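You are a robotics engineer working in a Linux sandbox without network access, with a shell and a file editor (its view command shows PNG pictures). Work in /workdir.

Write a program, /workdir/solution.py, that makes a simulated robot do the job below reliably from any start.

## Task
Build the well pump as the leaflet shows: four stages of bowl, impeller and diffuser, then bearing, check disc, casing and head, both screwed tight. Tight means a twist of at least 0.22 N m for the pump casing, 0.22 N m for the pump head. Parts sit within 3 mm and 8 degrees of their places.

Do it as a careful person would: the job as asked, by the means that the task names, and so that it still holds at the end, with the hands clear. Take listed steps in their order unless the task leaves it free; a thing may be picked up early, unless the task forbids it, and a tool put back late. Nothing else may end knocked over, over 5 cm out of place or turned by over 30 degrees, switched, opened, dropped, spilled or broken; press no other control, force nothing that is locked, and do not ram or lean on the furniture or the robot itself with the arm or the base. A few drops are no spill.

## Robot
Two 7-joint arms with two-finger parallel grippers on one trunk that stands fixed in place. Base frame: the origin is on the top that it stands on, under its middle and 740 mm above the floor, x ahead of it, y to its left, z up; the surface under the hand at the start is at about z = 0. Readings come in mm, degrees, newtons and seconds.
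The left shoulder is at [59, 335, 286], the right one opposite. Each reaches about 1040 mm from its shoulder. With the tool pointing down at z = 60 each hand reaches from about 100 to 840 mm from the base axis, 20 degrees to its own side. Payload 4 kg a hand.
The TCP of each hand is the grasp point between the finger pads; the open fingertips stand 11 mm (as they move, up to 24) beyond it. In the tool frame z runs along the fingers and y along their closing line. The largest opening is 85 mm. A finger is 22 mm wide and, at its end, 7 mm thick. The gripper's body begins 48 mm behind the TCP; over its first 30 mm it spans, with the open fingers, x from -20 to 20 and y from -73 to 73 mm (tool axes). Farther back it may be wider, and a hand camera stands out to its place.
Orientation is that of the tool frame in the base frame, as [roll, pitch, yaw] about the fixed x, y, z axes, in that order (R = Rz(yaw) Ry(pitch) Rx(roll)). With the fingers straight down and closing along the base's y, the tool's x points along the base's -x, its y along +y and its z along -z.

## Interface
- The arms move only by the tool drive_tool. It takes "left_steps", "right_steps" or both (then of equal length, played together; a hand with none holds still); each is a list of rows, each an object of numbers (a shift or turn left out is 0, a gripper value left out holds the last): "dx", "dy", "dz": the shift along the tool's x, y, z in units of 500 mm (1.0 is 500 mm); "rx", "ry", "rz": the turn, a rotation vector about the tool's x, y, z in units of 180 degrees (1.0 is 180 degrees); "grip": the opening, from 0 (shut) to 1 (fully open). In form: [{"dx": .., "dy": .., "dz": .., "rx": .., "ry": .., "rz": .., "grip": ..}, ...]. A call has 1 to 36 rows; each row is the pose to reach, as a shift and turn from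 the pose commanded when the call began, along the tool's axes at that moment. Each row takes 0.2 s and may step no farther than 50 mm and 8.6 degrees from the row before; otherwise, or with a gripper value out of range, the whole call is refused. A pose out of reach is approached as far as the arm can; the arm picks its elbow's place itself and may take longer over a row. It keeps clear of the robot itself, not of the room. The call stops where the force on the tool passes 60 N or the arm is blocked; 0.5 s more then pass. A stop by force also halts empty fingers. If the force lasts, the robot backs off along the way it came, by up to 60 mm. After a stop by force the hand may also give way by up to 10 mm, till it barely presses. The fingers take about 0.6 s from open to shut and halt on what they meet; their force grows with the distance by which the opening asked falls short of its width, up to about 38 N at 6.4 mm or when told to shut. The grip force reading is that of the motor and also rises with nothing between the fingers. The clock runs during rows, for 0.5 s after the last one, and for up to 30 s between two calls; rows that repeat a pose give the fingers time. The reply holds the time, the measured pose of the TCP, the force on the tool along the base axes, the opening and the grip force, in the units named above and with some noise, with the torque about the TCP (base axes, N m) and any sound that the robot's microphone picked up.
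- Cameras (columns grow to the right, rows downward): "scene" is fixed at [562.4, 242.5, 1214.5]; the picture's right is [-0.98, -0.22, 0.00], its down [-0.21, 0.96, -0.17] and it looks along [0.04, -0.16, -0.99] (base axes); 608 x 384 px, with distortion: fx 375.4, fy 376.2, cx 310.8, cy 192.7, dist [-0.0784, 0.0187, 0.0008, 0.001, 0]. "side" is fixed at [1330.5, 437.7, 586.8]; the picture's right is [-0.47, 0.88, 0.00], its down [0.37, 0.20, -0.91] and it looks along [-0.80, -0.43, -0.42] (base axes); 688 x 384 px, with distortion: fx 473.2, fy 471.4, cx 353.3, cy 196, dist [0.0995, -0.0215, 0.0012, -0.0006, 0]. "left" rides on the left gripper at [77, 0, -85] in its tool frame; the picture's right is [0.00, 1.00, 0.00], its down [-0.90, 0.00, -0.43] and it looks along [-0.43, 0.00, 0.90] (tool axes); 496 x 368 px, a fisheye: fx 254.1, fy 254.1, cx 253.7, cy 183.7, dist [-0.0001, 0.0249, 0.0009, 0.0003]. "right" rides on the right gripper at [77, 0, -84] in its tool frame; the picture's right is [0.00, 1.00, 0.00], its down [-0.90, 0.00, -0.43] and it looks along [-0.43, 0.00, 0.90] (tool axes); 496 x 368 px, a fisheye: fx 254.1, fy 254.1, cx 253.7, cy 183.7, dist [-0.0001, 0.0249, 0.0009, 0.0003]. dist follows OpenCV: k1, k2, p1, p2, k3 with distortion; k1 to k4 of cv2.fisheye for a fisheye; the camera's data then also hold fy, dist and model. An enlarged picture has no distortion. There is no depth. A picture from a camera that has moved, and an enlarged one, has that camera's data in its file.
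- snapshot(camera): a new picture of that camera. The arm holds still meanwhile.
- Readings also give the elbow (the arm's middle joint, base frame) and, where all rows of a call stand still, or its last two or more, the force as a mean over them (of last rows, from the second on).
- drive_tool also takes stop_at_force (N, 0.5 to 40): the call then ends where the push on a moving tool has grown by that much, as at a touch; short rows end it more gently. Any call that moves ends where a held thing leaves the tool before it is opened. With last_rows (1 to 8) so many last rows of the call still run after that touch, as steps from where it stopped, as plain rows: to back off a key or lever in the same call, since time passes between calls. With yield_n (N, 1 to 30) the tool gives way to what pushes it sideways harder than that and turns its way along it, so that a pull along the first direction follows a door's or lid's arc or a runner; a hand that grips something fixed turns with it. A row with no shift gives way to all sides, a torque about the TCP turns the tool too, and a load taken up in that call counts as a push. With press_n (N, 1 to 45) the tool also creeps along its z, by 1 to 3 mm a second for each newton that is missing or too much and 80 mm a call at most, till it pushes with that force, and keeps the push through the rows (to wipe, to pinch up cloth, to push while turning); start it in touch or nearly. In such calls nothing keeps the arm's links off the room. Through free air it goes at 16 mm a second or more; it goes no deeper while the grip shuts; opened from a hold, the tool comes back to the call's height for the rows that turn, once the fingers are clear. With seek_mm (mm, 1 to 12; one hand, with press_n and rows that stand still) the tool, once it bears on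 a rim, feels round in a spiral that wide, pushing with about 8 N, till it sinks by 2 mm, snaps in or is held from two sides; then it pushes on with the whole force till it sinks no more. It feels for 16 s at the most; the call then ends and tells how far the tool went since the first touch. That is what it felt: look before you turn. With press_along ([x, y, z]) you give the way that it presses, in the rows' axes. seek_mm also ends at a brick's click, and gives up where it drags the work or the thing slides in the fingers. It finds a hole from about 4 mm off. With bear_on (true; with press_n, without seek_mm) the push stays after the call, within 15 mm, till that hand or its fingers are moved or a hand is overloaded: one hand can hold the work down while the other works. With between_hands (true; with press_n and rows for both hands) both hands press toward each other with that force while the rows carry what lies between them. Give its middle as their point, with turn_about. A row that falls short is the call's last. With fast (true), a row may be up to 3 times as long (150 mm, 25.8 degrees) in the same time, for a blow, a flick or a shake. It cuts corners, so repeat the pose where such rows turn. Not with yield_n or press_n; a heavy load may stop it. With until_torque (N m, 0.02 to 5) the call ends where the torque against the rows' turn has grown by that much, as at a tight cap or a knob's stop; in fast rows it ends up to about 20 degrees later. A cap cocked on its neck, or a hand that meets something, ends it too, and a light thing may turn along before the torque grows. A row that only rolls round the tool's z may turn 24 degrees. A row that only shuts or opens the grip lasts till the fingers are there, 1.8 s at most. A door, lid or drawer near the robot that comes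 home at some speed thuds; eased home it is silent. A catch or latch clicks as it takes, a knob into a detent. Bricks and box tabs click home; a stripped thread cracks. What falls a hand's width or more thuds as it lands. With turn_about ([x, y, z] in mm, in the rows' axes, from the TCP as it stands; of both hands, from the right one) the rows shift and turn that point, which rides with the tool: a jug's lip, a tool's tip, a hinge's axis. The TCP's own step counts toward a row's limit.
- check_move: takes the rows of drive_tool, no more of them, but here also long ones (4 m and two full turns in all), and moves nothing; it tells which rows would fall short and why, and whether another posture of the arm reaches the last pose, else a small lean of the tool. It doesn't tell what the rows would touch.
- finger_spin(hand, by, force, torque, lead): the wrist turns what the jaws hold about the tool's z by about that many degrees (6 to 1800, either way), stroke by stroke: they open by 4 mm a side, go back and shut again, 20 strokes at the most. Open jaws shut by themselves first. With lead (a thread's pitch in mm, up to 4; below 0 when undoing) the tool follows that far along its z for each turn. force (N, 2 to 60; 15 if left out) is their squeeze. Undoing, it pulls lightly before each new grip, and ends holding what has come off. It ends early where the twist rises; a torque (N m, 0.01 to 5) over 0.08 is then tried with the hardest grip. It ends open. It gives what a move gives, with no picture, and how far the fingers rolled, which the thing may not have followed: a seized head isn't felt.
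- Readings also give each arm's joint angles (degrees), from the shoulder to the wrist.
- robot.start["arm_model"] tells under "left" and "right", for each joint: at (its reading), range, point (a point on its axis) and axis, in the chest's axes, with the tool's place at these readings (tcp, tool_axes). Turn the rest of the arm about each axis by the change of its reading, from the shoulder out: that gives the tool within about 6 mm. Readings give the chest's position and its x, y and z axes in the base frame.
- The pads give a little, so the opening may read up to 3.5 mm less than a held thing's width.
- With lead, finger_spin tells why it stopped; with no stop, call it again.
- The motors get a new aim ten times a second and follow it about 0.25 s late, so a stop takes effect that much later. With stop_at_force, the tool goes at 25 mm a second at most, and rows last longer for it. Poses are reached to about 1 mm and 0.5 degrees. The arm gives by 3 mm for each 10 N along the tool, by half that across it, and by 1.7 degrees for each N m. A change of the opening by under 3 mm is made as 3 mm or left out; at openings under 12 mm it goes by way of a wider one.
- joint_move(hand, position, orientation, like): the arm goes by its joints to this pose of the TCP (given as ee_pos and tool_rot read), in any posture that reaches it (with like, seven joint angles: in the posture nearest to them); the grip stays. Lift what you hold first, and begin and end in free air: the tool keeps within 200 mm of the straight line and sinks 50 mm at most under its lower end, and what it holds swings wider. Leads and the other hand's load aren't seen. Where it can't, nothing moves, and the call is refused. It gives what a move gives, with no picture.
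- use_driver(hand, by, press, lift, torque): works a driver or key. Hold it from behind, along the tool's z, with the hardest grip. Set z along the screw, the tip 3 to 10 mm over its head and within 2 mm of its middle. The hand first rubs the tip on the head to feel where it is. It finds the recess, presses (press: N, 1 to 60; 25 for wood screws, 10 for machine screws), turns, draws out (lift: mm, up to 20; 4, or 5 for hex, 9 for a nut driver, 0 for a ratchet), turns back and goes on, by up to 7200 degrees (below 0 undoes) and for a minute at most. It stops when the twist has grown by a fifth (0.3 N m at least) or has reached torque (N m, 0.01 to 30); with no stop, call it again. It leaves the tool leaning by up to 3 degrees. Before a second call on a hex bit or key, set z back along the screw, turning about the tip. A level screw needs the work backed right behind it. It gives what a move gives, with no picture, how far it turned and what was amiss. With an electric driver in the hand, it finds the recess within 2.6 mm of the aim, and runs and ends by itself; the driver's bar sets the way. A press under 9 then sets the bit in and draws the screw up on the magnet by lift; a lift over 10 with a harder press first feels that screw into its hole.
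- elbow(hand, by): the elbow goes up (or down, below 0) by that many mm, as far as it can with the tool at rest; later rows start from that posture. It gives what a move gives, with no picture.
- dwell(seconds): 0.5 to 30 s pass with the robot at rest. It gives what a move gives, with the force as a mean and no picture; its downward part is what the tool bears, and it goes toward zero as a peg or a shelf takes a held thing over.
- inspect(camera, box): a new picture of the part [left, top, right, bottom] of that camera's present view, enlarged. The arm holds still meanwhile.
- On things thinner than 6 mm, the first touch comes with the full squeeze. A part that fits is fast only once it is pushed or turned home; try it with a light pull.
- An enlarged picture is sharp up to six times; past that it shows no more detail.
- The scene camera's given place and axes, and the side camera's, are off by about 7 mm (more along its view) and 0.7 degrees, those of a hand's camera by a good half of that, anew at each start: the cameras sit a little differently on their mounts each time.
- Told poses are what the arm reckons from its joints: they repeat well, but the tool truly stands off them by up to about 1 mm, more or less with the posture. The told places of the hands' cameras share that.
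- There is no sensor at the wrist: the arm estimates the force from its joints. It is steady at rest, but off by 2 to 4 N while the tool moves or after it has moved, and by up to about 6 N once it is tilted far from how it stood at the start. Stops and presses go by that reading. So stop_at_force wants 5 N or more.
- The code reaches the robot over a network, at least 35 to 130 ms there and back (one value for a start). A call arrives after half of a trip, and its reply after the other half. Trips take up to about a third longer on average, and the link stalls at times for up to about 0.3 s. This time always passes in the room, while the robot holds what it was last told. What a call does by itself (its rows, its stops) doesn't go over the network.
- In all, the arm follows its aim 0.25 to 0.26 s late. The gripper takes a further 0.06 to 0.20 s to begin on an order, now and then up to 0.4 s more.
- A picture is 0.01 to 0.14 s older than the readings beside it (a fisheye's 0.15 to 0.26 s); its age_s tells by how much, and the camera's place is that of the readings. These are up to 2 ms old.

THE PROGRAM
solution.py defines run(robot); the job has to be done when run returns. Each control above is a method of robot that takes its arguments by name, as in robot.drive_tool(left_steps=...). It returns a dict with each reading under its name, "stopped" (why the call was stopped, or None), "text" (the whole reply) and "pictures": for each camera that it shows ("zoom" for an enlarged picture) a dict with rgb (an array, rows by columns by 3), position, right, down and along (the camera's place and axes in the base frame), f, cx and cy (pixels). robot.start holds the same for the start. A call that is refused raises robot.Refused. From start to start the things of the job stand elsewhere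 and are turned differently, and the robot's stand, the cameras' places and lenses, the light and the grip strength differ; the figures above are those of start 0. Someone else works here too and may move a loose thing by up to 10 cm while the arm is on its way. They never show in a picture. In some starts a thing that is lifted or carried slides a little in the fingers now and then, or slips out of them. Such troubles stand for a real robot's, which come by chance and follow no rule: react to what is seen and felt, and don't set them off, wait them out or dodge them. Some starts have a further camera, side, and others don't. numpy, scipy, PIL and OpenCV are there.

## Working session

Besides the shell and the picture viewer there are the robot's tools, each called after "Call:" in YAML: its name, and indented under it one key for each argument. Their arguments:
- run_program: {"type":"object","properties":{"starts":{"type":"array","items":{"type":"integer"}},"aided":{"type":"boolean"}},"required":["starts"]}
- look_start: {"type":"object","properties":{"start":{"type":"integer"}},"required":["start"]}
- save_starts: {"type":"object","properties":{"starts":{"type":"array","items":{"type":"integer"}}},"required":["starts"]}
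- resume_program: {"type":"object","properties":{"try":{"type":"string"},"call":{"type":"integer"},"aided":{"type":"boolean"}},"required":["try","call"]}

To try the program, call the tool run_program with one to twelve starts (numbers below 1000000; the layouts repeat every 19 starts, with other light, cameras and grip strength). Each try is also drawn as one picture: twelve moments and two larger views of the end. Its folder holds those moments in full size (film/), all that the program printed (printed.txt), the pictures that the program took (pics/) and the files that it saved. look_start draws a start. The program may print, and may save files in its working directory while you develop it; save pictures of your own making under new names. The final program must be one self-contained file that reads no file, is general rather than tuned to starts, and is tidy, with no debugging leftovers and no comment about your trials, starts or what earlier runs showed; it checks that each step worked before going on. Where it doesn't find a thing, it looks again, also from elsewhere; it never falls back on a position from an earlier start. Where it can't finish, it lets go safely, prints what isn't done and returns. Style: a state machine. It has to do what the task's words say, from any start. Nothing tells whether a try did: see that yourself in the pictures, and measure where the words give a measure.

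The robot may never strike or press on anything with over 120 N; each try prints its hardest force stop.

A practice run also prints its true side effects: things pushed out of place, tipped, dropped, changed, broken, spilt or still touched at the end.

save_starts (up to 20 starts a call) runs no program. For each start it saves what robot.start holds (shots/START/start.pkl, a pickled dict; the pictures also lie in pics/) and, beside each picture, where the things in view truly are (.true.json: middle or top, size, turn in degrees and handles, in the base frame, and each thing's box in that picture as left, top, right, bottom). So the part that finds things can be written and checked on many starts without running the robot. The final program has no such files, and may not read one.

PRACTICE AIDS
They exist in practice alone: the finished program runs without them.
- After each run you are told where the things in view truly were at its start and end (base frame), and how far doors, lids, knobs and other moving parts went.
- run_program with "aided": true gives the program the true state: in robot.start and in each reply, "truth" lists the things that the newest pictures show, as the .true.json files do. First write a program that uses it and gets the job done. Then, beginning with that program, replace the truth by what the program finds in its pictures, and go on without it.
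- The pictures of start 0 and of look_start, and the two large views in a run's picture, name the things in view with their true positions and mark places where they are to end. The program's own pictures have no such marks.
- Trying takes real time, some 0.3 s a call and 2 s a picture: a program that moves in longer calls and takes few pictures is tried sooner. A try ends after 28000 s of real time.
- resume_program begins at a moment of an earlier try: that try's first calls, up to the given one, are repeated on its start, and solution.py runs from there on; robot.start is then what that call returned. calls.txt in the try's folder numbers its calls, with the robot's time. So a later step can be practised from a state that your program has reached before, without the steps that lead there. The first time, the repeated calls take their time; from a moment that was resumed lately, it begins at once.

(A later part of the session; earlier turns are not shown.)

```bash
cd /workdir && cat dev/p5_map.py dev/p6_fit.py
```

```text
# ---------------------------------------------------------------- finding things on the table

class TableMap:
    """A square of a picture laid flat on the table, in tones against the table's own colour."""

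    def __init__(self, view, middle, reach, balls, leaflet=None, cell=2.0):
        steps = np.arange(-reach, reach + 1, cell)
        self.view, self.cell = view, cell
        self.points = at_height(middle, 10) + np.stack(np.meshgrid(steps, steps, [0], indexing="ij"), -1)[:, :, 0]
        self.colours, self.shown = view.sample(self.points)
        rays = unit(self.points - view.p)
        for ball in balls:
            v = ball[:3] - view.p
            if norm(v) > ball[3] + 20:
                self.shown &= rays @ v < np.sqrt(v @ v - ball[3] ** 2)
        self.unscreened = self.shown.copy()
        self.shown &= rays[..., 2] < -0.68
        for height in np.arange(0, min(view.p[2], 260), 40) if leaflet else ():
            self.shown &= leaflet.distance(view.p + rays * ((height - view.p[2]) / rays[..., 2:])) > 8
        table = np.median(self.colours[self.shown], 0) if self.shown.any() else np.zeros(3)
        filled = np.where(self.shown[..., None], self.colours, table).astype(np.uint8)
        local, close = (cv2.resize(cv2.medianBlur(filled[::5, ::5].copy(), size), self.shown.shape) for size in (21, 11))
        cast = tones(local, 128.0)[..., 1:]
        self.shown &= np.abs(cast - 0.05).max(2) < 0.2
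        if self.shown.any():
            self.shown &= np.abs(cast - np.median(cast[self.shown], 0)).max(2) < 0.1
        self.broad_tone = tones(self.colours, local)
        self.tone = np.dstack([tones(self.colours, close)[..., 0], self.broad_tone[..., 1:]])

    def like(self, ranges, broad=False):
        """Where lightness, chroma and hue lie within the ranges; lightness against the near or the broad surroundings."""
        light, red, yellow = np.moveaxis(self.broad_tone if broad else self.tone, -1, 0)
        values = light, np.hypot(red, yellow), np.degrees(np.arctan2(yellow, red))
        return np.all([between(v, *limits) for v, limits in zip(values, ranges)], 0) & self.shown

    def match(self, mask, size, inside, around):
        """By how much the mask fills one shape more than another; both are functions of x and y."""
        steps = np.arange(-np.ceil(size / self.cell), np.ceil(size / self.cell) + 1) * self.cell
        x, y = np.meshgrid(steps, steps, indexing="ij")
        kernel = inside(x, y) / inside(x, y).sum() - around(x, y) / around(x, y).sum()
        return cv2.filter2D(mask.astype(np.float32), -1, kernel, borderType=cv2.BORDER_CONSTANT)

    def match_turned(self, mask, size, inside, around, yaws, where=lambda yaw: 1):
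        """The best match of shapes that may be turned: its score, place and yaw."""
        best = (-1.0, None, None)
        for yaw in yaws:
            c, s, _ = heading(yaw)
            score = self.match(mask(yaw), size, *(lambda x, y, f=f: f(c * x + s * y, c * y - s * x) for f in (inside, around)))
            score *= where(yaw)
            if score.max() > best[0]:
                best = score.max(), self.points.reshape(-1, 3)[score.argmax()], float(yaw)
        return best

    def foot(self, point, height):
        """The spot under a thing that shows at this point of the map and has its middle at this height."""
        return (self.view.p + (point - self.view.p) * (self.view.p[2] - height) / (self.view.p[2] - 10)) * (1, 1, 0)

    def near(self, p, radius):
        return np.linalg.norm(self.points[..., :2] - p[:2], axis=2) < radius

    def bare(self, part):
        """Whether the map shows nothing but table where the part was."""
        radius = part.kind.radius + 10
        tone = self.tone[self.near(part.p, radius) & self.shown]
        if len(tone) < 2.9 * (radius / self.cell) ** 2:
            return False
        return np.percentile(np.abs(tone - np.median(tone, 0)).max(1), 92) < 0.07 and abs(tone[:, 0].mean()) < 0.3

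    def stands_out(self, point, radius):
        """The contrast against the table that a round part's rim reaches on nearly all sides."""
        radii = radius + np.array([-8, -6, -4, -2, 0, 2, 8, 11, 14])
        cells = (point - self.points[0, 0] + heading(np.arange(0.0, 360, 10))[:, None] * radii[:, None]) / self.cell
        cells = cells[..., 1::-1].astype(np.float32)
        shown = cv2.remap(self.shown.astype(np.uint8), cells, None, cv2.INTER_NEAREST)[:, :7].all(1)
        if shown.mean() < 0.65:
            return 0.0
        tone = cv2.remap(self.tone, cells, None, cv2.INTER_LINEAR)[shown]
        face = np.median(tone[:, :4], (0, 1))
        along = tone @ face / max(norm(face), 1e-6)
        return np.percentile(along[:, :6].max(1) - np.maximum(along[:, 6:].min(1), 0), 12) / max(norm(face), 0.2)

    def casing(self):
        """The lying casing, if any: a patch of its size whose shading runs in straight bands."""
        light = cv2.GaussianBlur(tones(self.colours, 128.0)[..., 0], (0, 0), 0.8)
        grey = cv2.erode(self.like(CASING.tone).astype(np.uint8), np.ones((3, 3)))
        slope = np.stack([*np.gradient(light), 0 * light], -1)

        def bands(yaw):
            return grey * np.clip((np.abs(slope @ heading(yaw + 90)) - 3 * np.abs(slope @ heading(yaw))) / 0.02, 0, 1)

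        score, point, yaw = self.match_turned(bands, 110, lambda x, y: outside(x, y, 62, 30) < 0,
                                              lambda x, y: between(outside(x, y, 68, 28), 10, 30), range(0, 180, 6))
        return [Part(CASING, self.foot(point, 28), yaw, 90, score)] if score > 0.3 else []

    def parts(self):
        """The loose parts in view; the kinds that are surest to tell claim their spots first."""
        found = []
        for kind in (IMPELLER, DISC, BEARING, HEAD, CASING, DIFFUSER, BOWL):
            if kind is CASING:
                found += self.casing()
                continue
            r = kind.radius
            score = self.match(self.like(kind.tone), r + 20, lambda x, y: between(np.hypot(x, y), 0.45 * r, r),
                               lambda x, y: between(np.hypot(x, y), r + 8, r + 18))
            while score.max() > 0.45:
                point = self.points.reshape(-1, 3)[score.argmax()]
                part = Part(kind, self.foot(point, 0.6 * kind.height), score=score.max())
                if all(other.distance(part.p) > 15 for other in found) and self.stands_out(point, r) > 0.36:
                    found.append(part)
                score[self.near(point, 2 * r)] = 0
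        return found

    def traces(self, kind, known):
        """Patches of the kind's tone outside the known cylinders: maybe such a part, in an unusual posture."""
        mask = self.like(kind.tone, broad=True)
        if kind is CASING:
            mask &= np.abs(self.broad_tone[..., 0]) > 0.2
        mask = cv2.morphologyEx(mask.astype(np.uint8), cv2.MORPH_OPEN, np.ones((3, 3))) > 0
        for height in (10, 25):
            mask[mask] = cylinder_distance(self.foot(self.points[mask], height) + height * UP, known) > 6
        r, found = kind.radius, []
        score = self.match(mask, r + 30, lambda x, y: np.hypot(x, y) < r, lambda x, y: between(np.hypot(x, y), r + 15, r + 28))
        while score.max() > 0.2 and len(found) < 2:
            point = self.points.reshape(-1, 3)[score.argmax()]
            found.append(Part(kind, self.foot(point, 0.6 * kind.height), score=score.max() / 3))
            score[self.near(point, 3 * r)] = 0
        return found

    def plate(self):
        """The green plate with the brass base on it: score, place and yaw."""
        green = self.like((ANY, (0.15, 9), (130, 180))) | self.like((ANY, (0.15, 9), (-180, -160)))
        return self.match_turned(lambda yaw: green, 110, lambda x, y: (outside(x, y, 60, 50) < 0) & (np.hypot(x, y) > 32),
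                                 lambda x, y: between(outside(x, y, 60, 50), 5, 20), range(0, 180, 6))

    def leaflet(self, pump, plate_yaw):
        """The leaflet, from the edge of its paper that faces the pump; the wall is square to the plate."""
        table = np.median(self.colours[self.near(pump, 300)], 0)
        tone = tones(self.colours, table)
        paper = (tone[..., 0] > 0.15) & (np.abs(tone[..., 1:]) < 0.12).all(2) & self.unscreened
        half = LEAFLET_WIDTH / 2
        score, point, yaw = self.match_turned(
            lambda yaw: paper, half + 50, lambda x, y: outside(x - 25, y, 25, half) < 0,
            lambda x, y: between(outside(x - 25, y, 25, half), 0, 30) & (x < 30), range(0, 360, 3),
            where=lambda yaw: (self.points - pump) @ heading(yaw) > 120)
        return score, Leaflet(self.foot(point, 0), heading(yaw), heading(yaw + wrap(plate_yaw - yaw, 90)))


def tones(colours, table):
    r, g, b = np.moveaxis((colours + 8.0) / (table + 8.0), -1, 0)
    light = (r + g + b) / 3
    return np.stack([np.log(light), (r - g) / light, (g - b) / light], -1).astype(np.float32)


def between(x, low, high):
    return (x >= low) & (x <= high)


def outside(x, y, half_x, half_y):
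    return np.maximum(np.abs(x) - half_x, np.abs(y) - half_y)
# ---------------------------------------------------------------- fitting outlines to close-up pictures
# An outline is an array of points (n, 2, 3): each place with the direction across the edge there.

def circle(radius, height, count=60):
    normals = heading(np.arange(count) * 360 / count)
    return np.stack([radius * normals + height * UP, normals], 1)


def polygon(distances, half_lengths, height, count):
    """The sides of a polygon, the first facing along x."""
    sides = []
    for i, (distance, half) in enumerate(zip(distances, half_lengths)):
        normal = heading(i * 360 / len(distances))
        points = distance * normal + height * UP + np.linspace(-half, half, count)[:, None] * np.cross(UP, normal)
        sides.append(np.stack([points, 0 * points + normal], 1))
    return np.vstack(sides)


def hexagon(across, height):
    return polygon([across / 2] * 6, [0.21 * across] * 6, height, 7)


def placed(outline, p, axes):
    return outline @ axes.T + np.stack([p, np.zeros(3)])


def edge_strength(view, outline, offsets, blur, light=1.0):
    """How fast the colour changes across each point of the outline, at these offsets from it."""
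    colours, shown = view.sample(outline[:, :1] + outline[:, 1:] * offsets[:, None])
    step = offsets[1] - offsets[0]
    slope = gaussian_filter1d(tones(colours, 128.0) * (light, 1, 1), blur / step, axis=1, order=1) / step
    return np.linalg.norm(slope, axis=2) * shown.all(1)[:, None]


def fit_outlines(scene, x, expected, spread, reaches, light=1.0):
    """Adjusts x until the outlines lie on the nearest edges; scene(x) gives (view, outline) pairs.

    Returns x, which keeps to the expected values within their spread, and the share of the points that fit.
    """
    for reach in reaches:
        offsets, marks = np.linspace(-1.5 * reach, 1.5 * reach, 61), []
        for view, outline in scene(x):
            strength = edge_strength(view, outline, offsets, max(0.2, reach / 8), light)
            best = (strength * np.exp(-0.5 * (offsets / reach) ** 2))[:, 1:-1].argmax(1) + 1
            left, peak, right = (strength[np.arange(len(best)), best + i] for i in (-1, 0, 1))
            found = offsets[best] + 0.025 * reach * np.clip((left - right) / (left - 2 * peak + right - 1e-9), -1, 1)
            points, normals = outline[:, 0], outline[:, 1]
            pixels = view.project(points + normals * found[:, None])
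            across = view.project(points + normals * (found[:, None] + 1)) - pixels
            marks.append((pixels, across / (across ** 2).sum(1, keepdims=True), peak > 0.02))

        def misses(x):
            return np.concatenate([((view.project(outline[:, 0]) - pixels) * across).sum(1)[seen]
                                   for (view, outline), (pixels, across, seen) in zip(scene(x), marks)])

        def residuals(x):
            miss = misses(x) * 4 / reach
            return np.concatenate([miss / np.sqrt(1 + miss ** 2) * np.sqrt(60 / max(len(miss), 60)),
                                   (x - expected) / spread])

        x = least_squares(residuals, x, method="lm", max_nfev=150).x
    return x, (np.abs(misses(x)) < reach / 2).sum() / sum(len(seen) for _, _, seen in marks)


def contrast(view, outlines, width):
    """For each point of the outlines, how clearly the colours differ this far to its two sides (0 to 1)."""
    inner, outer = (tones(view.sample(outlines[:, :, 0] + outlines[:, :, 1] * side)[0], 128.0)
                    for side in (-width, width))
    return np.minimum(np.linalg.norm(inner - outer, axis=2) / 0.2, 1)


def grid(step, *reaches):
    """Shifts that fill a box; each reach is a vector from its middle to one of its faces."""
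    shares = np.meshgrid(*[np.linspace(-1, 1, 2 * int(np.ceil(norm(reach) / step)) + 1) for reach in reaches])
    return np.stack(shares, -1).reshape(-1, len(reaches)) @ np.array(reaches, float)


def shifted(outline, shifts):
    return outline + np.stack([shifts, 0 * shifts], 1)[:, None]


def fit_round(view, kind, p, axes, shifts, spread, gap=np.inf):
    """A part near the given frame, tried at the shifts: its place, its axes and the share of its edges that fit.

    spread tells how far it may be off along its three axes and tilted about the first two.
    Fingers that stand a gap apart along the second axis hide what lies beyond them.
    """
    outline = np.vstack([circle(*edge) for edge in kind.circles])
    if kind is CASING:
        outline = np.vstack([outline, flanks((view.p - p) @ axes)])
    outline = outline[np.abs(outline[:, 0, 1]) < gap / 2]
    scores = contrast(view, shifted(placed(outline, p, axes), shifts), 0.5).sum(1)
    levels = np.digitize(shifts @ axes[:, 2], (99,) if kind is CASING else (-1.5, 1.5))

    def frame(x):
        return p + axes @ x[:3], axes @ turn([x[3], x[4], 0])

    def fit(level):
        first = np.append(shifts[(scores * (levels == level)).argmax()] @ axes, [0, 0])
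        return fit_outlines(lambda x: [(view, placed(outline, *frame(x)))], first, np.zeros(5), np.array(spread), (1.0, 0.7, 0.5))

    x, share = max(map(fit, set(levels)), key=lambda result: result[1] - 0.075 * abs(result[0][2]) / spread[2])
    return *frame(x), share


def bore_twist(view, p, axes):
    """How the impeller's hexagonal bore is turned in its frame, from the directions of the edges round it."""
    x, y = np.meshgrid(*[np.arange(-6, 6, 0.1)] * 2, indexing="ij")
    colours, _ = view.sample(p + np.dstack([x, y, 0 * x + IMPELLER.height]) @ axes.T)
    along_x, along_y = np.gradient(cv2.GaussianBlur(tones(colours, 128.0), (0, 0), 2.0), axis=(0, 1))
    slope = along_x + 1j * along_y
    on_rim = between(np.abs((slope.conj() * (x + 1j * y)[..., None]).real) / (np.abs(slope) + 1e-9), 3.7, 4.9)
    votes = np.minimum(np.abs(slope), 0.05) * on_rim * (np.hypot(x, y) < 5.5)[..., None] * np.exp(6j * np.angle(slope))
    return float(np.degrees(np.angle(votes.sum())) / 6)


def flanks(eye):
    """The two sides of the upright casing as they show from this point."""
    normals = heading(bearing(eye) + np.array([1, -1]) * np.degrees(np.arccos(27.6 / max(norm(eye[:2]), 28))))
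    return np.array([(27.6 * normal + z * UP, normal) for normal in normals for z in np.linspace(88, 128, 30)])


def fit_lying_casing(view, part):
    """The casing as it shows from above if it lies on the table."""
    arc = np.radians(np.linspace(-65, 65, 20))
    ends = [((68 * s, 28 * np.sin(a), 28 + 28 * np.cos(a)), (s, 0, 0)) for s in (1, -1) for a in arc]
    sides = [((x, 27.9 * s, 31), (0, s, 0)) for s in (1, -1) for x in np.linspace(-62, 62, 20)]
    outline = np.array(ends + sides)
    shifts, tries = grid(2.5, CASING.doubt * X, CASING.doubt * Y), []
    for yaw in part.yaw + np.arange(-9, 10, 3):
        scores = contrast(view, shifted(placed(outline, part.p, turn(yaw * UP)), shifts), 1.6).sum(1)
        tries.append((scores.max(), *(part.p + shifts[scores.argmax()])[:2], yaw))
    x = np.array(max(tries)[1:])
    x, share = fit_outlines(lambda x: [(view, placed(outline, at_height(x, 0), turn(x[2] * UP)))], x, x,
                            np.full(3, 5.0), (2.5, 1.5))
    return Part(CASING, at_height(x, 0), x[2], 90, share)


def silhouette(part, eye):
    """The edges of the part's cylinders that show from this point."""
    eye, edges = (eye - part.underside) @ part.axes, []
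    for radius, low, high in part.kind.shape:
        edges += [(point, np.cross(UP, normal)) for z in (low, high) for point, normal in circle(radius, z, int(2 * radius))]
        if norm(eye[:2]) > radius:
            sides = heading(bearing(eye) + np.array([1, -1]) * np.degrees(np.arccos(radius / norm(eye[:2]))))
            edges += [(radius * side + z * UP, UP) for side in sides for z in np.arange(low + 1.5, high, 3)]
    points, tangents = np.moveaxis(np.array(edges), 1, 0)
    rays = unit(eye - points)
    steps = points[:, None] + rays[:, None] * np.arange(1, 40, 3)[:, None]
    solid = np.array([upright((0, 0), radius, high - low) + low * np.eye(8)[2] for radius, low, high in part.kind.shape])
    shown = cylinder_distance(steps.reshape(-1, 3), solid).reshape(len(points), -1).min(1) > -0.05
    return np.stack([points, unit(np.cross(tangents, rays))], 1)[shown]


def fit_tilted(view, part, shifts):
    """The part at about its tilt, tried at the shifts and all yaws; scored by the share of its edges that show."""
    kind, tries, is_level = part.kind, [], part.tilt % 180 == 0
    for yaw in range(0, 1 if is_level else 360, 15):
        guess = replace(part, yaw=yaw)
        scores = contrast(view, shifted(guess.placed(silhouette(guess, view.p)), shifts), 2.0).mean(1)
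        tries.append((scores.max(), *(part.p + shifts[scores.argmax()]), yaw, part.tilt))
    x = expected = np.array(max(tries)[1:])
    for reach in (3.0, 2.0, 1.2):
        outline = silhouette(Part(kind, x[:3], *x[3:]), view.p)
        x, _ = fit_outlines(lambda x: [(view, Part(kind, x[:3], *x[3:]).placed(outline))], x, expected,
                            np.array([20, 20, 6, 30, 0.05 if is_level else 10]), (reach,))
    part = Part(kind, x[:3], *x[3:])
    return replace(part, score=contrast(view, part.placed(outline)[None], 0.6).mean())


def fit_posture(view, part):
    """Where and how the part lies, with the share of its edges that fit as its score.

    One that is nearly level counts as level, and as raised if it leans on something.
    """
    kind, spot = part.kind, at_height(part.p, 0)
    box = kind.doubt * X, kind.doubt * Y
    if kind is CASING:
        fits = [fit_lying_casing(view, part)]
    else:
        p, _, share = fit_round(view, kind, spot, np.eye(3), grid(0.7, *box), (20, 20, 0.05, 0.05, 0.05))
        fits = [Part(kind, at_height(p, 0), score=share)]
    if fits[0].score < 0.85:
        fits += [fit_tilted(view, Part(kind, spot, 0.0, tilt), grid(2.0, *box)) for tilt in kind.tilts]
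    best = max(fits, key=lambda fit: fit.score + (0.05 if fit is fits[0] else 0))
    if abs(best.tilt) < 45:
        upturned = bool(kind.marked) and not shows_top(view, best)
        lowest = best.cylinder[2] - kind.height / 2 + upturned * (sum(kind.shape[0][1:]) - kind.height)
        best = replace(best, p=at_height(best.p, lowest), tilt=180 * upturned)
    elif len(kind.shape) == 1 and abs(wrap(best.yaw - part.yaw)) > 90:
        best = replace(best, yaw=best.yaw + 180, tilt=180 - best.tilt)
    return replace(best, p=at_height(best.p, best.p[2] if best.p[2] > 4.5 else 0), measured=True)


def shows_top(view, part):
    """Whether the face that looks up is the part's upper one, which is not plain."""
    x, y = np.meshgrid(*[np.arange(-25, 25, 0.25)] * 2)
    colours, _ = view.sample(part.underside + np.dstack([x, y, 0 * x + part.kind.circles[0][1]]) @ part.axes.T)
    slope = np.gradient(cv2.GaussianBlur(tones(colours, 128.0), (0, 0), 1.2), 0.25, axis=(0, 1))
    return np.percentile(np.linalg.norm(slope, axis=(0, 3))[between(np.hypot(x, y), *part.kind.marked)], 85) > 0.1


PLATE = polygon([60, 50, 60, 50], [42, 52, 42, 52], 5.6, 20)
BRASS, SHAFT = circle(28.05, 54.5), hexagon(8, 172.7)


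def calibrate(views, pump, yaw):
    """From views above the bare base: the camera's mount, the pump's place and turn, and the share that fits."""
    x = expected = np.array([0, 0, 0, 0, 0, 0, pump[0], pump[1], yaw], float)
    for outline, reaches in ((PLATE, (14, 8, 4)), (np.vstack([PLATE, BRASS]), (3, 2)),
                             (np.vstack([PLATE, BRASS, SHAFT]), (1.5, 1, 0.7))):
        def scene(x, outline=outline):
            return [(view.corrected(x[:6]), placed(outline, at_height(x[6:], 0), turn(x[8] * UP))) for view in views]

        x, share = fit_outlines(scene, x, expected, np.array([6, 6, 6, 0.6, 0.6, 0.6, 50, 50, 50]), reaches, light=0.3)
    return x[:6], at_height(x[6:], 0), x[8], share
```

```bash
cd /workdir && cat dev/p7_plan.py
```

```text
# ---------------------------------------------------------------- what is known, and what can be done

MAST = [upright((0, 0), 52, 90), upright((-20, 0), 40, 900), np.array([-12, 0, 100, 1, 0, 0, 31, 95])]
SHAFT_TOP = 175.0
PALM = 48.0     # from the TCP back to the gripper's body
CARRY = 228.0   # the height of a carried part's underside
WORK = 660.0    # things farther than this from the pump belong to other work
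HOVER = 120.0   # the height of the TCP for the last look at a part


@dataclass(frozen=True)
class Hold:
    """How a part sits in the hand."""
    kind: Kind
    offset: np.ndarray   # the middle of its underside in the tool frame
    lean: float          # of the tool when the part is upright
    width: float         # between the fingers
    lay_leans: tuple     # of the tool when the part is set down, the best first
    docks: bool = True   # whether it can go onto the pump like this
    twist: float = 0.0   # the turn of its bore against the tool's az

    @classmethod
    def on(cls, kind, lean):
        """The hold for putting a part on the pump."""
        if kind is CASING:
            return cls(kind, 5 * UP - kind.height / 2 * tool_axes(0, lean)[2], lean, kind.width, (lean - 90,))
        c, s, _ = heading(lean)
        tcp = np.array([11 * c - finger_tip(kind.width) * s - 3, 0, finger_drop(kind.width, lean) + kind.hold])
        return cls(kind, -tcp @ tool_axes(0, lean), lean, kind.width, (lean,))

    @classmethod
    def across(cls, kind, tilt, lean):
        """The hold on the widest band of a fallen part.

        The part is laid down turned so far that it tips upright, else by a right angle, else just as it lay.
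        """
        part, axes, (radius, low, high) = Part(kind, 0 * UP, 0.0, tilt), tool_axes(0, lean), kind.shape[0]
        tcp = part.underside + part.axes[:, 2] * (low + high) / 2 - (finger_tip(2 * radius) - 10) * axes[:, 2]
        tcp[2] = max(tcp[2], finger_drop(2 * radius, lean) + 1.5)
        ends = [float(np.clip(lean + tilt, *limits)) for limits in ((-46, 72), (-40, 64), (-32, 56), (-20, 44))]
        ends = [end for end in ends if abs(end - lean) >= min(abs(tilt) - 38, 86)]
        return cls(kind, (part.underside - tcp) @ axes, lean + tilt, 2 * radius,
                   tuple(dict.fromkeys(ends + [lean])), docks=False)

    @property
    def opening(self):
        return self.width + 12

    @property
    def carry(self):
        """The height for the part's underside at which it clears the pump, even if it slides down in the fingers."""
        return CARRY + (50 if self.kind is CASING else 0)

    def upright(self, spot, height, az):
        """The hand's pose with the part upright, its underside at this height over the spot."""
        return Pose(at_height(spot, height) - tool_axes(az, self.lean) @ self.offset, az, self.lean)

    def on_table(self, spot, az, lean):
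        """The hand's pose with the part over the spot, as low as it and the fingers can go."""
        p = Part(self.kind, spot, az, self.lean - lean).underside - tool_axes(az, lean) @ self.offset
        return Pose(at_height(p, max(p[2], spot[2] + finger_drop(self.width, lean) + 1)), az, lean)

    def aloft(self, pose):
        """The pose raised, if need be, until the part would clear the pump."""
        return pose.raised_to(max(pose.p[2], self.upright(pose.p, self.carry, 0).p[2] if self.docks else CARRY + 45))

    def frame(self, arm):
        """Where the part is now, and its axes."""
        return arm.p + arm.axes @ self.offset, arm.axes @ tool_axes(0, self.lean).T


@dataclass(frozen=True, eq=False)
class Stance:
    """An arm in a pose and posture, real or thought of; room is the least clearance on the way there."""
    arm: Arm
    pose: Pose
    q: np.ndarray
    room: float = np.inf

    @classmethod
    def now(cls, arm):
        return cls(arm, arm.pose, arm.q)

    @classmethod
    def parked(cls, arm):
        return cls(arm, arm.pose_of(*arm.chain.forward(PARKED)[:2]), PARKED)

    @classmethod
    def choices(cls, arm):
        """The stances from which an empty hand can set out."""
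        return [cls.now(arm)] if arm.is_parked else [cls.now(arm), cls.parked(arm)]


class Room:
    """What is known of the table and the things on it."""

    def __init__(self, arms):
        self.arms, self.parts, self.leaflet = arms, [], None
        self.pump, self.plate_yaw, self.built = None, 0.0, 63.0
        self.failures = []   # (spot, az) of looks and grasps that came to nothing

    def cylinders(self, without=None, pump_top=None):
        """Cylinders round the mast, the loose parts and the pump, which may be cut off at a height."""
        stack = [(28, pump_top)] if pump_top else [(28, self.built), (8, max(self.built, SHAFT_TOP))]
        return (MAST + [upright(self.pump, *size) for size in [(34, 25)] + stack]
                + [part.cylinder for part in self.parts if part is not without])

    def plate_distance(self, points):
        """How far the points are from the pump's plate with the bolts in its corners."""
        x, y, z = ((points - self.pump) @ tool_axes(self.plate_yaw, 180)).T
        plate, bolts = (outside(x, y, 60, 50), z - 6), (np.hypot(np.abs(x) - 48, np.abs(y) - 38) - 8, z - 11)
        return np.min([np.hypot(np.maximum(out, 0), np.maximum(up, 0)) for out, up in (plate, bolts)], 0)

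    def failures_at(self, part):
        return [az for spot, az in self.failures if norm((spot - part.p)[:2]) < 25]

    def screens(self):
        """Balls round all that hides the table."""
        balls = [arm.chain.body(arm.q, arm.gap) for arm in self.arms]
        balls += [[(*arm.chain.shoulder[:2], z, 62) for z in range(10, 290, 40)] for arm in self.arms]
        balls.append([(0, 0, 20, 58), (0, 0, 60, 50), (-50, 0, 100, 40), (0, 0, 100, 40), (50, 0, 100, 40)])
        if self.pump is not None:
            balls.append([(*self.pump[:2], z, 36 if z < self.built else 12) for z in range(15, 200, 15)])
        return np.vstack(balls)

    def notice(self, view, middle, reach, missing=None):
        """Brings the list of loose parts up to date with a picture, and looks hard for a kind that is missing."""
        table = TableMap(view, middle, reach, self.screens(), self.leaflet)
        table.shown &= (table.points[..., 0] > -20) & table.near(self.pump, WORK)
        self.parts = [old for old in self.parts if not table.bare(old)]
        for new in table.parts():
            same = [old for old in self.parts if new.distance(old.p) < -5
                    or old.kind is new.kind and norm(old.p - new.p) < 2 * new.kind.doubt]
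            known = any(old.measured and norm(old.p - new.p) < old.kind.doubt for old in same)
            if norm(new.p - self.pump) > 45 and not known:
                self.parts = [old for old in self.parts if old not in same] + [new]
        if missing:
            self.parts += table.traces(missing, np.array(self.cylinders()))

    def is_free(self, part):
        """Whether there is room for the part at its spot, and for the fingers round it."""
        middle, axis, (radius, half) = np.split(part.cylinder, [3, 6])
        points = middle + np.linspace(-half, half, 5)[:, None] * axis
        others = self.cylinders() + [upright(self.pump, 78, 11)] + [upright(arm.chain.shoulder, 90, 340) for arm in self.arms]
        return (cylinder_distance(points, np.array(others)).min() > radius + 20
                and not (self.leaflet and self.leaflet.distance(points).min() < radius + 30))

    def rehearse(self, stance, route, without=None, pump_top=None):
        """Runs a route of (pose, opening) in thought, the other arm parked: the stance at its end, or None."""
        arm, start, q, room = stance.arm, stance.pose, stance.q, stance.room
        other = next(a for a in self.arms if a is not arm).chain
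        cylinders = np.array(self.cylinders(without, pump_top) + [upright(other.shoulder, 55, 340)])
        column, other_arm = upright(arm.chain.shoulder, 60, 340)[None], other.body(PARKED, 85)
        for goal, gap in route:
            for pose in arm.chain.path(start, goal, 30.0):
                before, q = q, arm.chain.follow(q, pose)
                if q is None:
                    return None
                balls = arm.chain.body(q, gap)
                middles, radii = balls[:, :3], balls[:, 3]
                spare = [cylinder_distance(middles, cylinders) - radii, (middles[:, 2] - radii)[6:] + 3,
                         self.plate_distance(middles) - radii,
                         cylinder_distance(middles[:24], column) - radii[:24], [arm.chain.slack(q) - 2],
                         10 - np.abs(q - before) / 6,
                         (np.linalg.norm(middles[:, None] - other_arm[:, :3], axis=2) - other_arm[:, 3]).min(1)
                         - radii - 20]
                if self.leaflet:
                    spare.append(self.leaflet.distance(middles) - radii - 12)
                room = min(room, *map(np.min, spare))
                if room < 0:
                    return None
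            start = goal
        return Stance(arm, start, q, room)


@dataclass(frozen=True)
class Pick:
    """A way to take a part from the table."""
    start: Stance
    part: Part
    hold: Hold
    az: float
    lean: float

    @property
    def grasp(self):
        return self.hold.on_table(self.part.p, self.az, self.lean)

    @property
    def depth(self):
        """The last stretch of the way down, which the hand goes by feel."""
        return 100.0 if self.part.kind is CASING and not self.part.tilt else 50.0

    @property
    def hover(self):
        return self.grasp.raised_to(max(HOVER, self.grasp.p[2] + self.depth + 20))

    def approach(self, start):
        """The way from the start to over the part; to where the camera sees it, if it is yet to be measured."""
        part, goal = self.part, self.hover
        if not part.measured and (part.kind is CASING or part.is_fallen):
            goal = self.start.arm.lookout(part, self.az)
        if norm((start.p - goal.p)[:2]) < 60 and start.p[2] < CARRY and abs(start.az - self.az) < 10:
            return [goal]
        return [self.hold.aloft(start), self.hold.aloft(goal), goal]


def first_good(options, enough=7.0, tries=12):
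    """Of (stance, value) options in order of preference: the first with enough room, else the roomiest."""
    found = []
    for stance, value in options:
        if stance and stance.room >= enough:
            return stance, value
        found += [(stance, value)] if stance else []
        if len(found) >= tries:
            break
    return max(found, key=lambda option: option[0].room, default=(None, None))


def plan_dock(room, stance, hold, seat):
    """The az at which to lower the held part onto the pump, with the stance after it."""
    arm, radial = stance.arm, stance.arm.radial(room.pump)
    if not hold.docks or hold.lean < 27 and hold.upright(room.pump, seat, 0).p[2] + PALM < SHAFT_TOP + 6:
        return None, None
    choices = radial + np.arange(-120, 121, 20)
    if hold.kind is IMPELLER:
        choices = radial + wrap(arm.shaft_yaw - hold.twist - radial, 60) + np.arange(-120, 121, 60)

    def option(az):
        above = room.rehearse(stance, [(hold.upright(room.pump, hold.carry, az), hold.width)])
        down = [(hold.upright(room.pump, seat - 5, az), hold.opening)]
        return above and room.rehearse(above, down, pump_top=seat - 20), az

    return first_good(map(option, sorted(choices, key=lambda az: abs(az - radial) + 0.3 * abs(az - stance.pose.az))))


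def grasps(part, upper_end):
    """The ways to grasp the part, the best first: the hold, the tool's lean, and its az unless any will do."""
    kind = part.kind
    if kind is CASING and part.tilt:
        ends = [az for az in (part.yaw, part.yaw + 180) if upper_end is None or abs(wrap(az - upper_end)) < 90]
        return [(Hold.on(kind, lean), lean - 90, ends) for lean in (60, 70, 80, 90, 105, 120)]
    if not part.is_fallen:
        return [(Hold.on(kind, lean), lean, None) for lean in ((60, 70, 80) if kind is CASING else (30, 38, 46, 15, 0, -10))]
    if not part.tilt:
        return [(Hold.across(kind, 0, lean), lean, None) for lean in (30, 40, 15, 50)]
    ways = [(58, -1), (-30, 1), (46, -1), (-20, 1), (66, -1), (-40, 1), (30, -1), (0, 1), (0, -1), (20, 1), (-15, -1), (40, 1)]
    return [(Hold.across(kind, way * part.tilt, lean), lean, None if part.tilt == 180 else [part.yaw + 180 * (way < 0)])
            for lean, way in ways]


def plan_pick(room, stances, parts, onward, upper_end=None, tries=12):
    """The handiest way to take one of the parts after which onward(stance, hold) finds a way on."""
    picks = []
    for stance, part in product(stances, parts):
        shoulder, radial, failures = stance.arm.chain.shoulder, stance.arm.radial(part.p), room.failures_at(part)
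        awkward = (3 * stances.index(stance) + abs(norm((part.p - shoulder)[:2]) - 480) / 100
                   + 20 * max(0.6 - part.score, 0) + (12 if room.leaflet and room.leaflet.distance(shoulder) < 250 else 0))
        for rank, (hold, lean, azs) in enumerate(grasps(part, upper_end)):
            for turned in np.arange(-165, 166, 15) if azs is None else wrap(np.array(azs) - radial):
                tried = sum(6 if abs(radial + turned - az) < 20 else 3 for az in failures)
                picks.append((awkward + tried + abs(turned) / 30 + 2 * rank, Pick(stance, part, hold, radial + turned, lean)))

    def option(pick):
        hold = pick.hold
        route = [(pose, 85) for pose in pick.approach(pick.start.pose)]
        route += [(pick.hover, hold.opening), (pick.grasp, hold.opening), (hold.aloft(pick.grasp), hold.width)]
        lifted = room.rehearse(pick.start, route, pick.part)
        return lifted and onward(lifted, hold)[0], pick

    return first_good((option(pick) for _, pick in sorted(picks, key=lambda pick: pick[0])), tries=tries)


def plan_put_down(room, stance, hold, seat=None):
    """The pose in which to set the held part down, and the part as it will lie.

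    With a seat, the spot is one from which the part can be taken on to that seat, either way up.
    """
    arm, kind, places = stance.arm, hold.kind, []
    spots = [room.pump + radius * heading(angle + radius) for radius in (150, 200, 250) for angle in range(0, 360, 30)]
    for spot, (rank, lean) in product(spots, enumerate(hold.lay_leans)):
        tilt = hold.lean - lean
        for turned in (-90, 90, -60, 60, -120, 120) if kind is CASING else (0, -45, 45, -90, 90):
            az = arm.radial(spot) + turned
            part = Part(kind, spot, az + 180 * (tilt < 0), kind.settles_at(tilt), 1.0, measured=True)
            if room.is_free(part):
                places.append((abs(norm((spot - arm.chain.shoulder)[:2]) - 450) + norm(spot - stance.pose.p) / 4
                               + 2 * abs(abs(turned) - (90 if kind is CASING else 0)) + 100 * rank + 10 * part.tilt,
                               hold.on_table(spot, az, lean), part))

    def onward(stance, hold):
        if hold.docks:
            return plan_dock(room, stance, hold, seat)
        return stance if len(hold.lay_leans) > 1 else None, None

    def option(down, part):
        after = room.rehearse(stance, [(hold.aloft(down), hold.width), (down, hold.opening), (hold.aloft(down), hold.opening)])
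        for end in () if seat is None else (part.yaw, part.yaw + 180) if kind is CASING else (None,):
            again = after and plan_pick(room, [after], [part], onward, end, tries=1)[0]
            after = again and replace(after, room=again.room)
        return after, (down, replace(part, measured=False))

    return first_good((option(*place[1:]) for place in sorted(places, key=lambda place: place[0])), tries=4)
```

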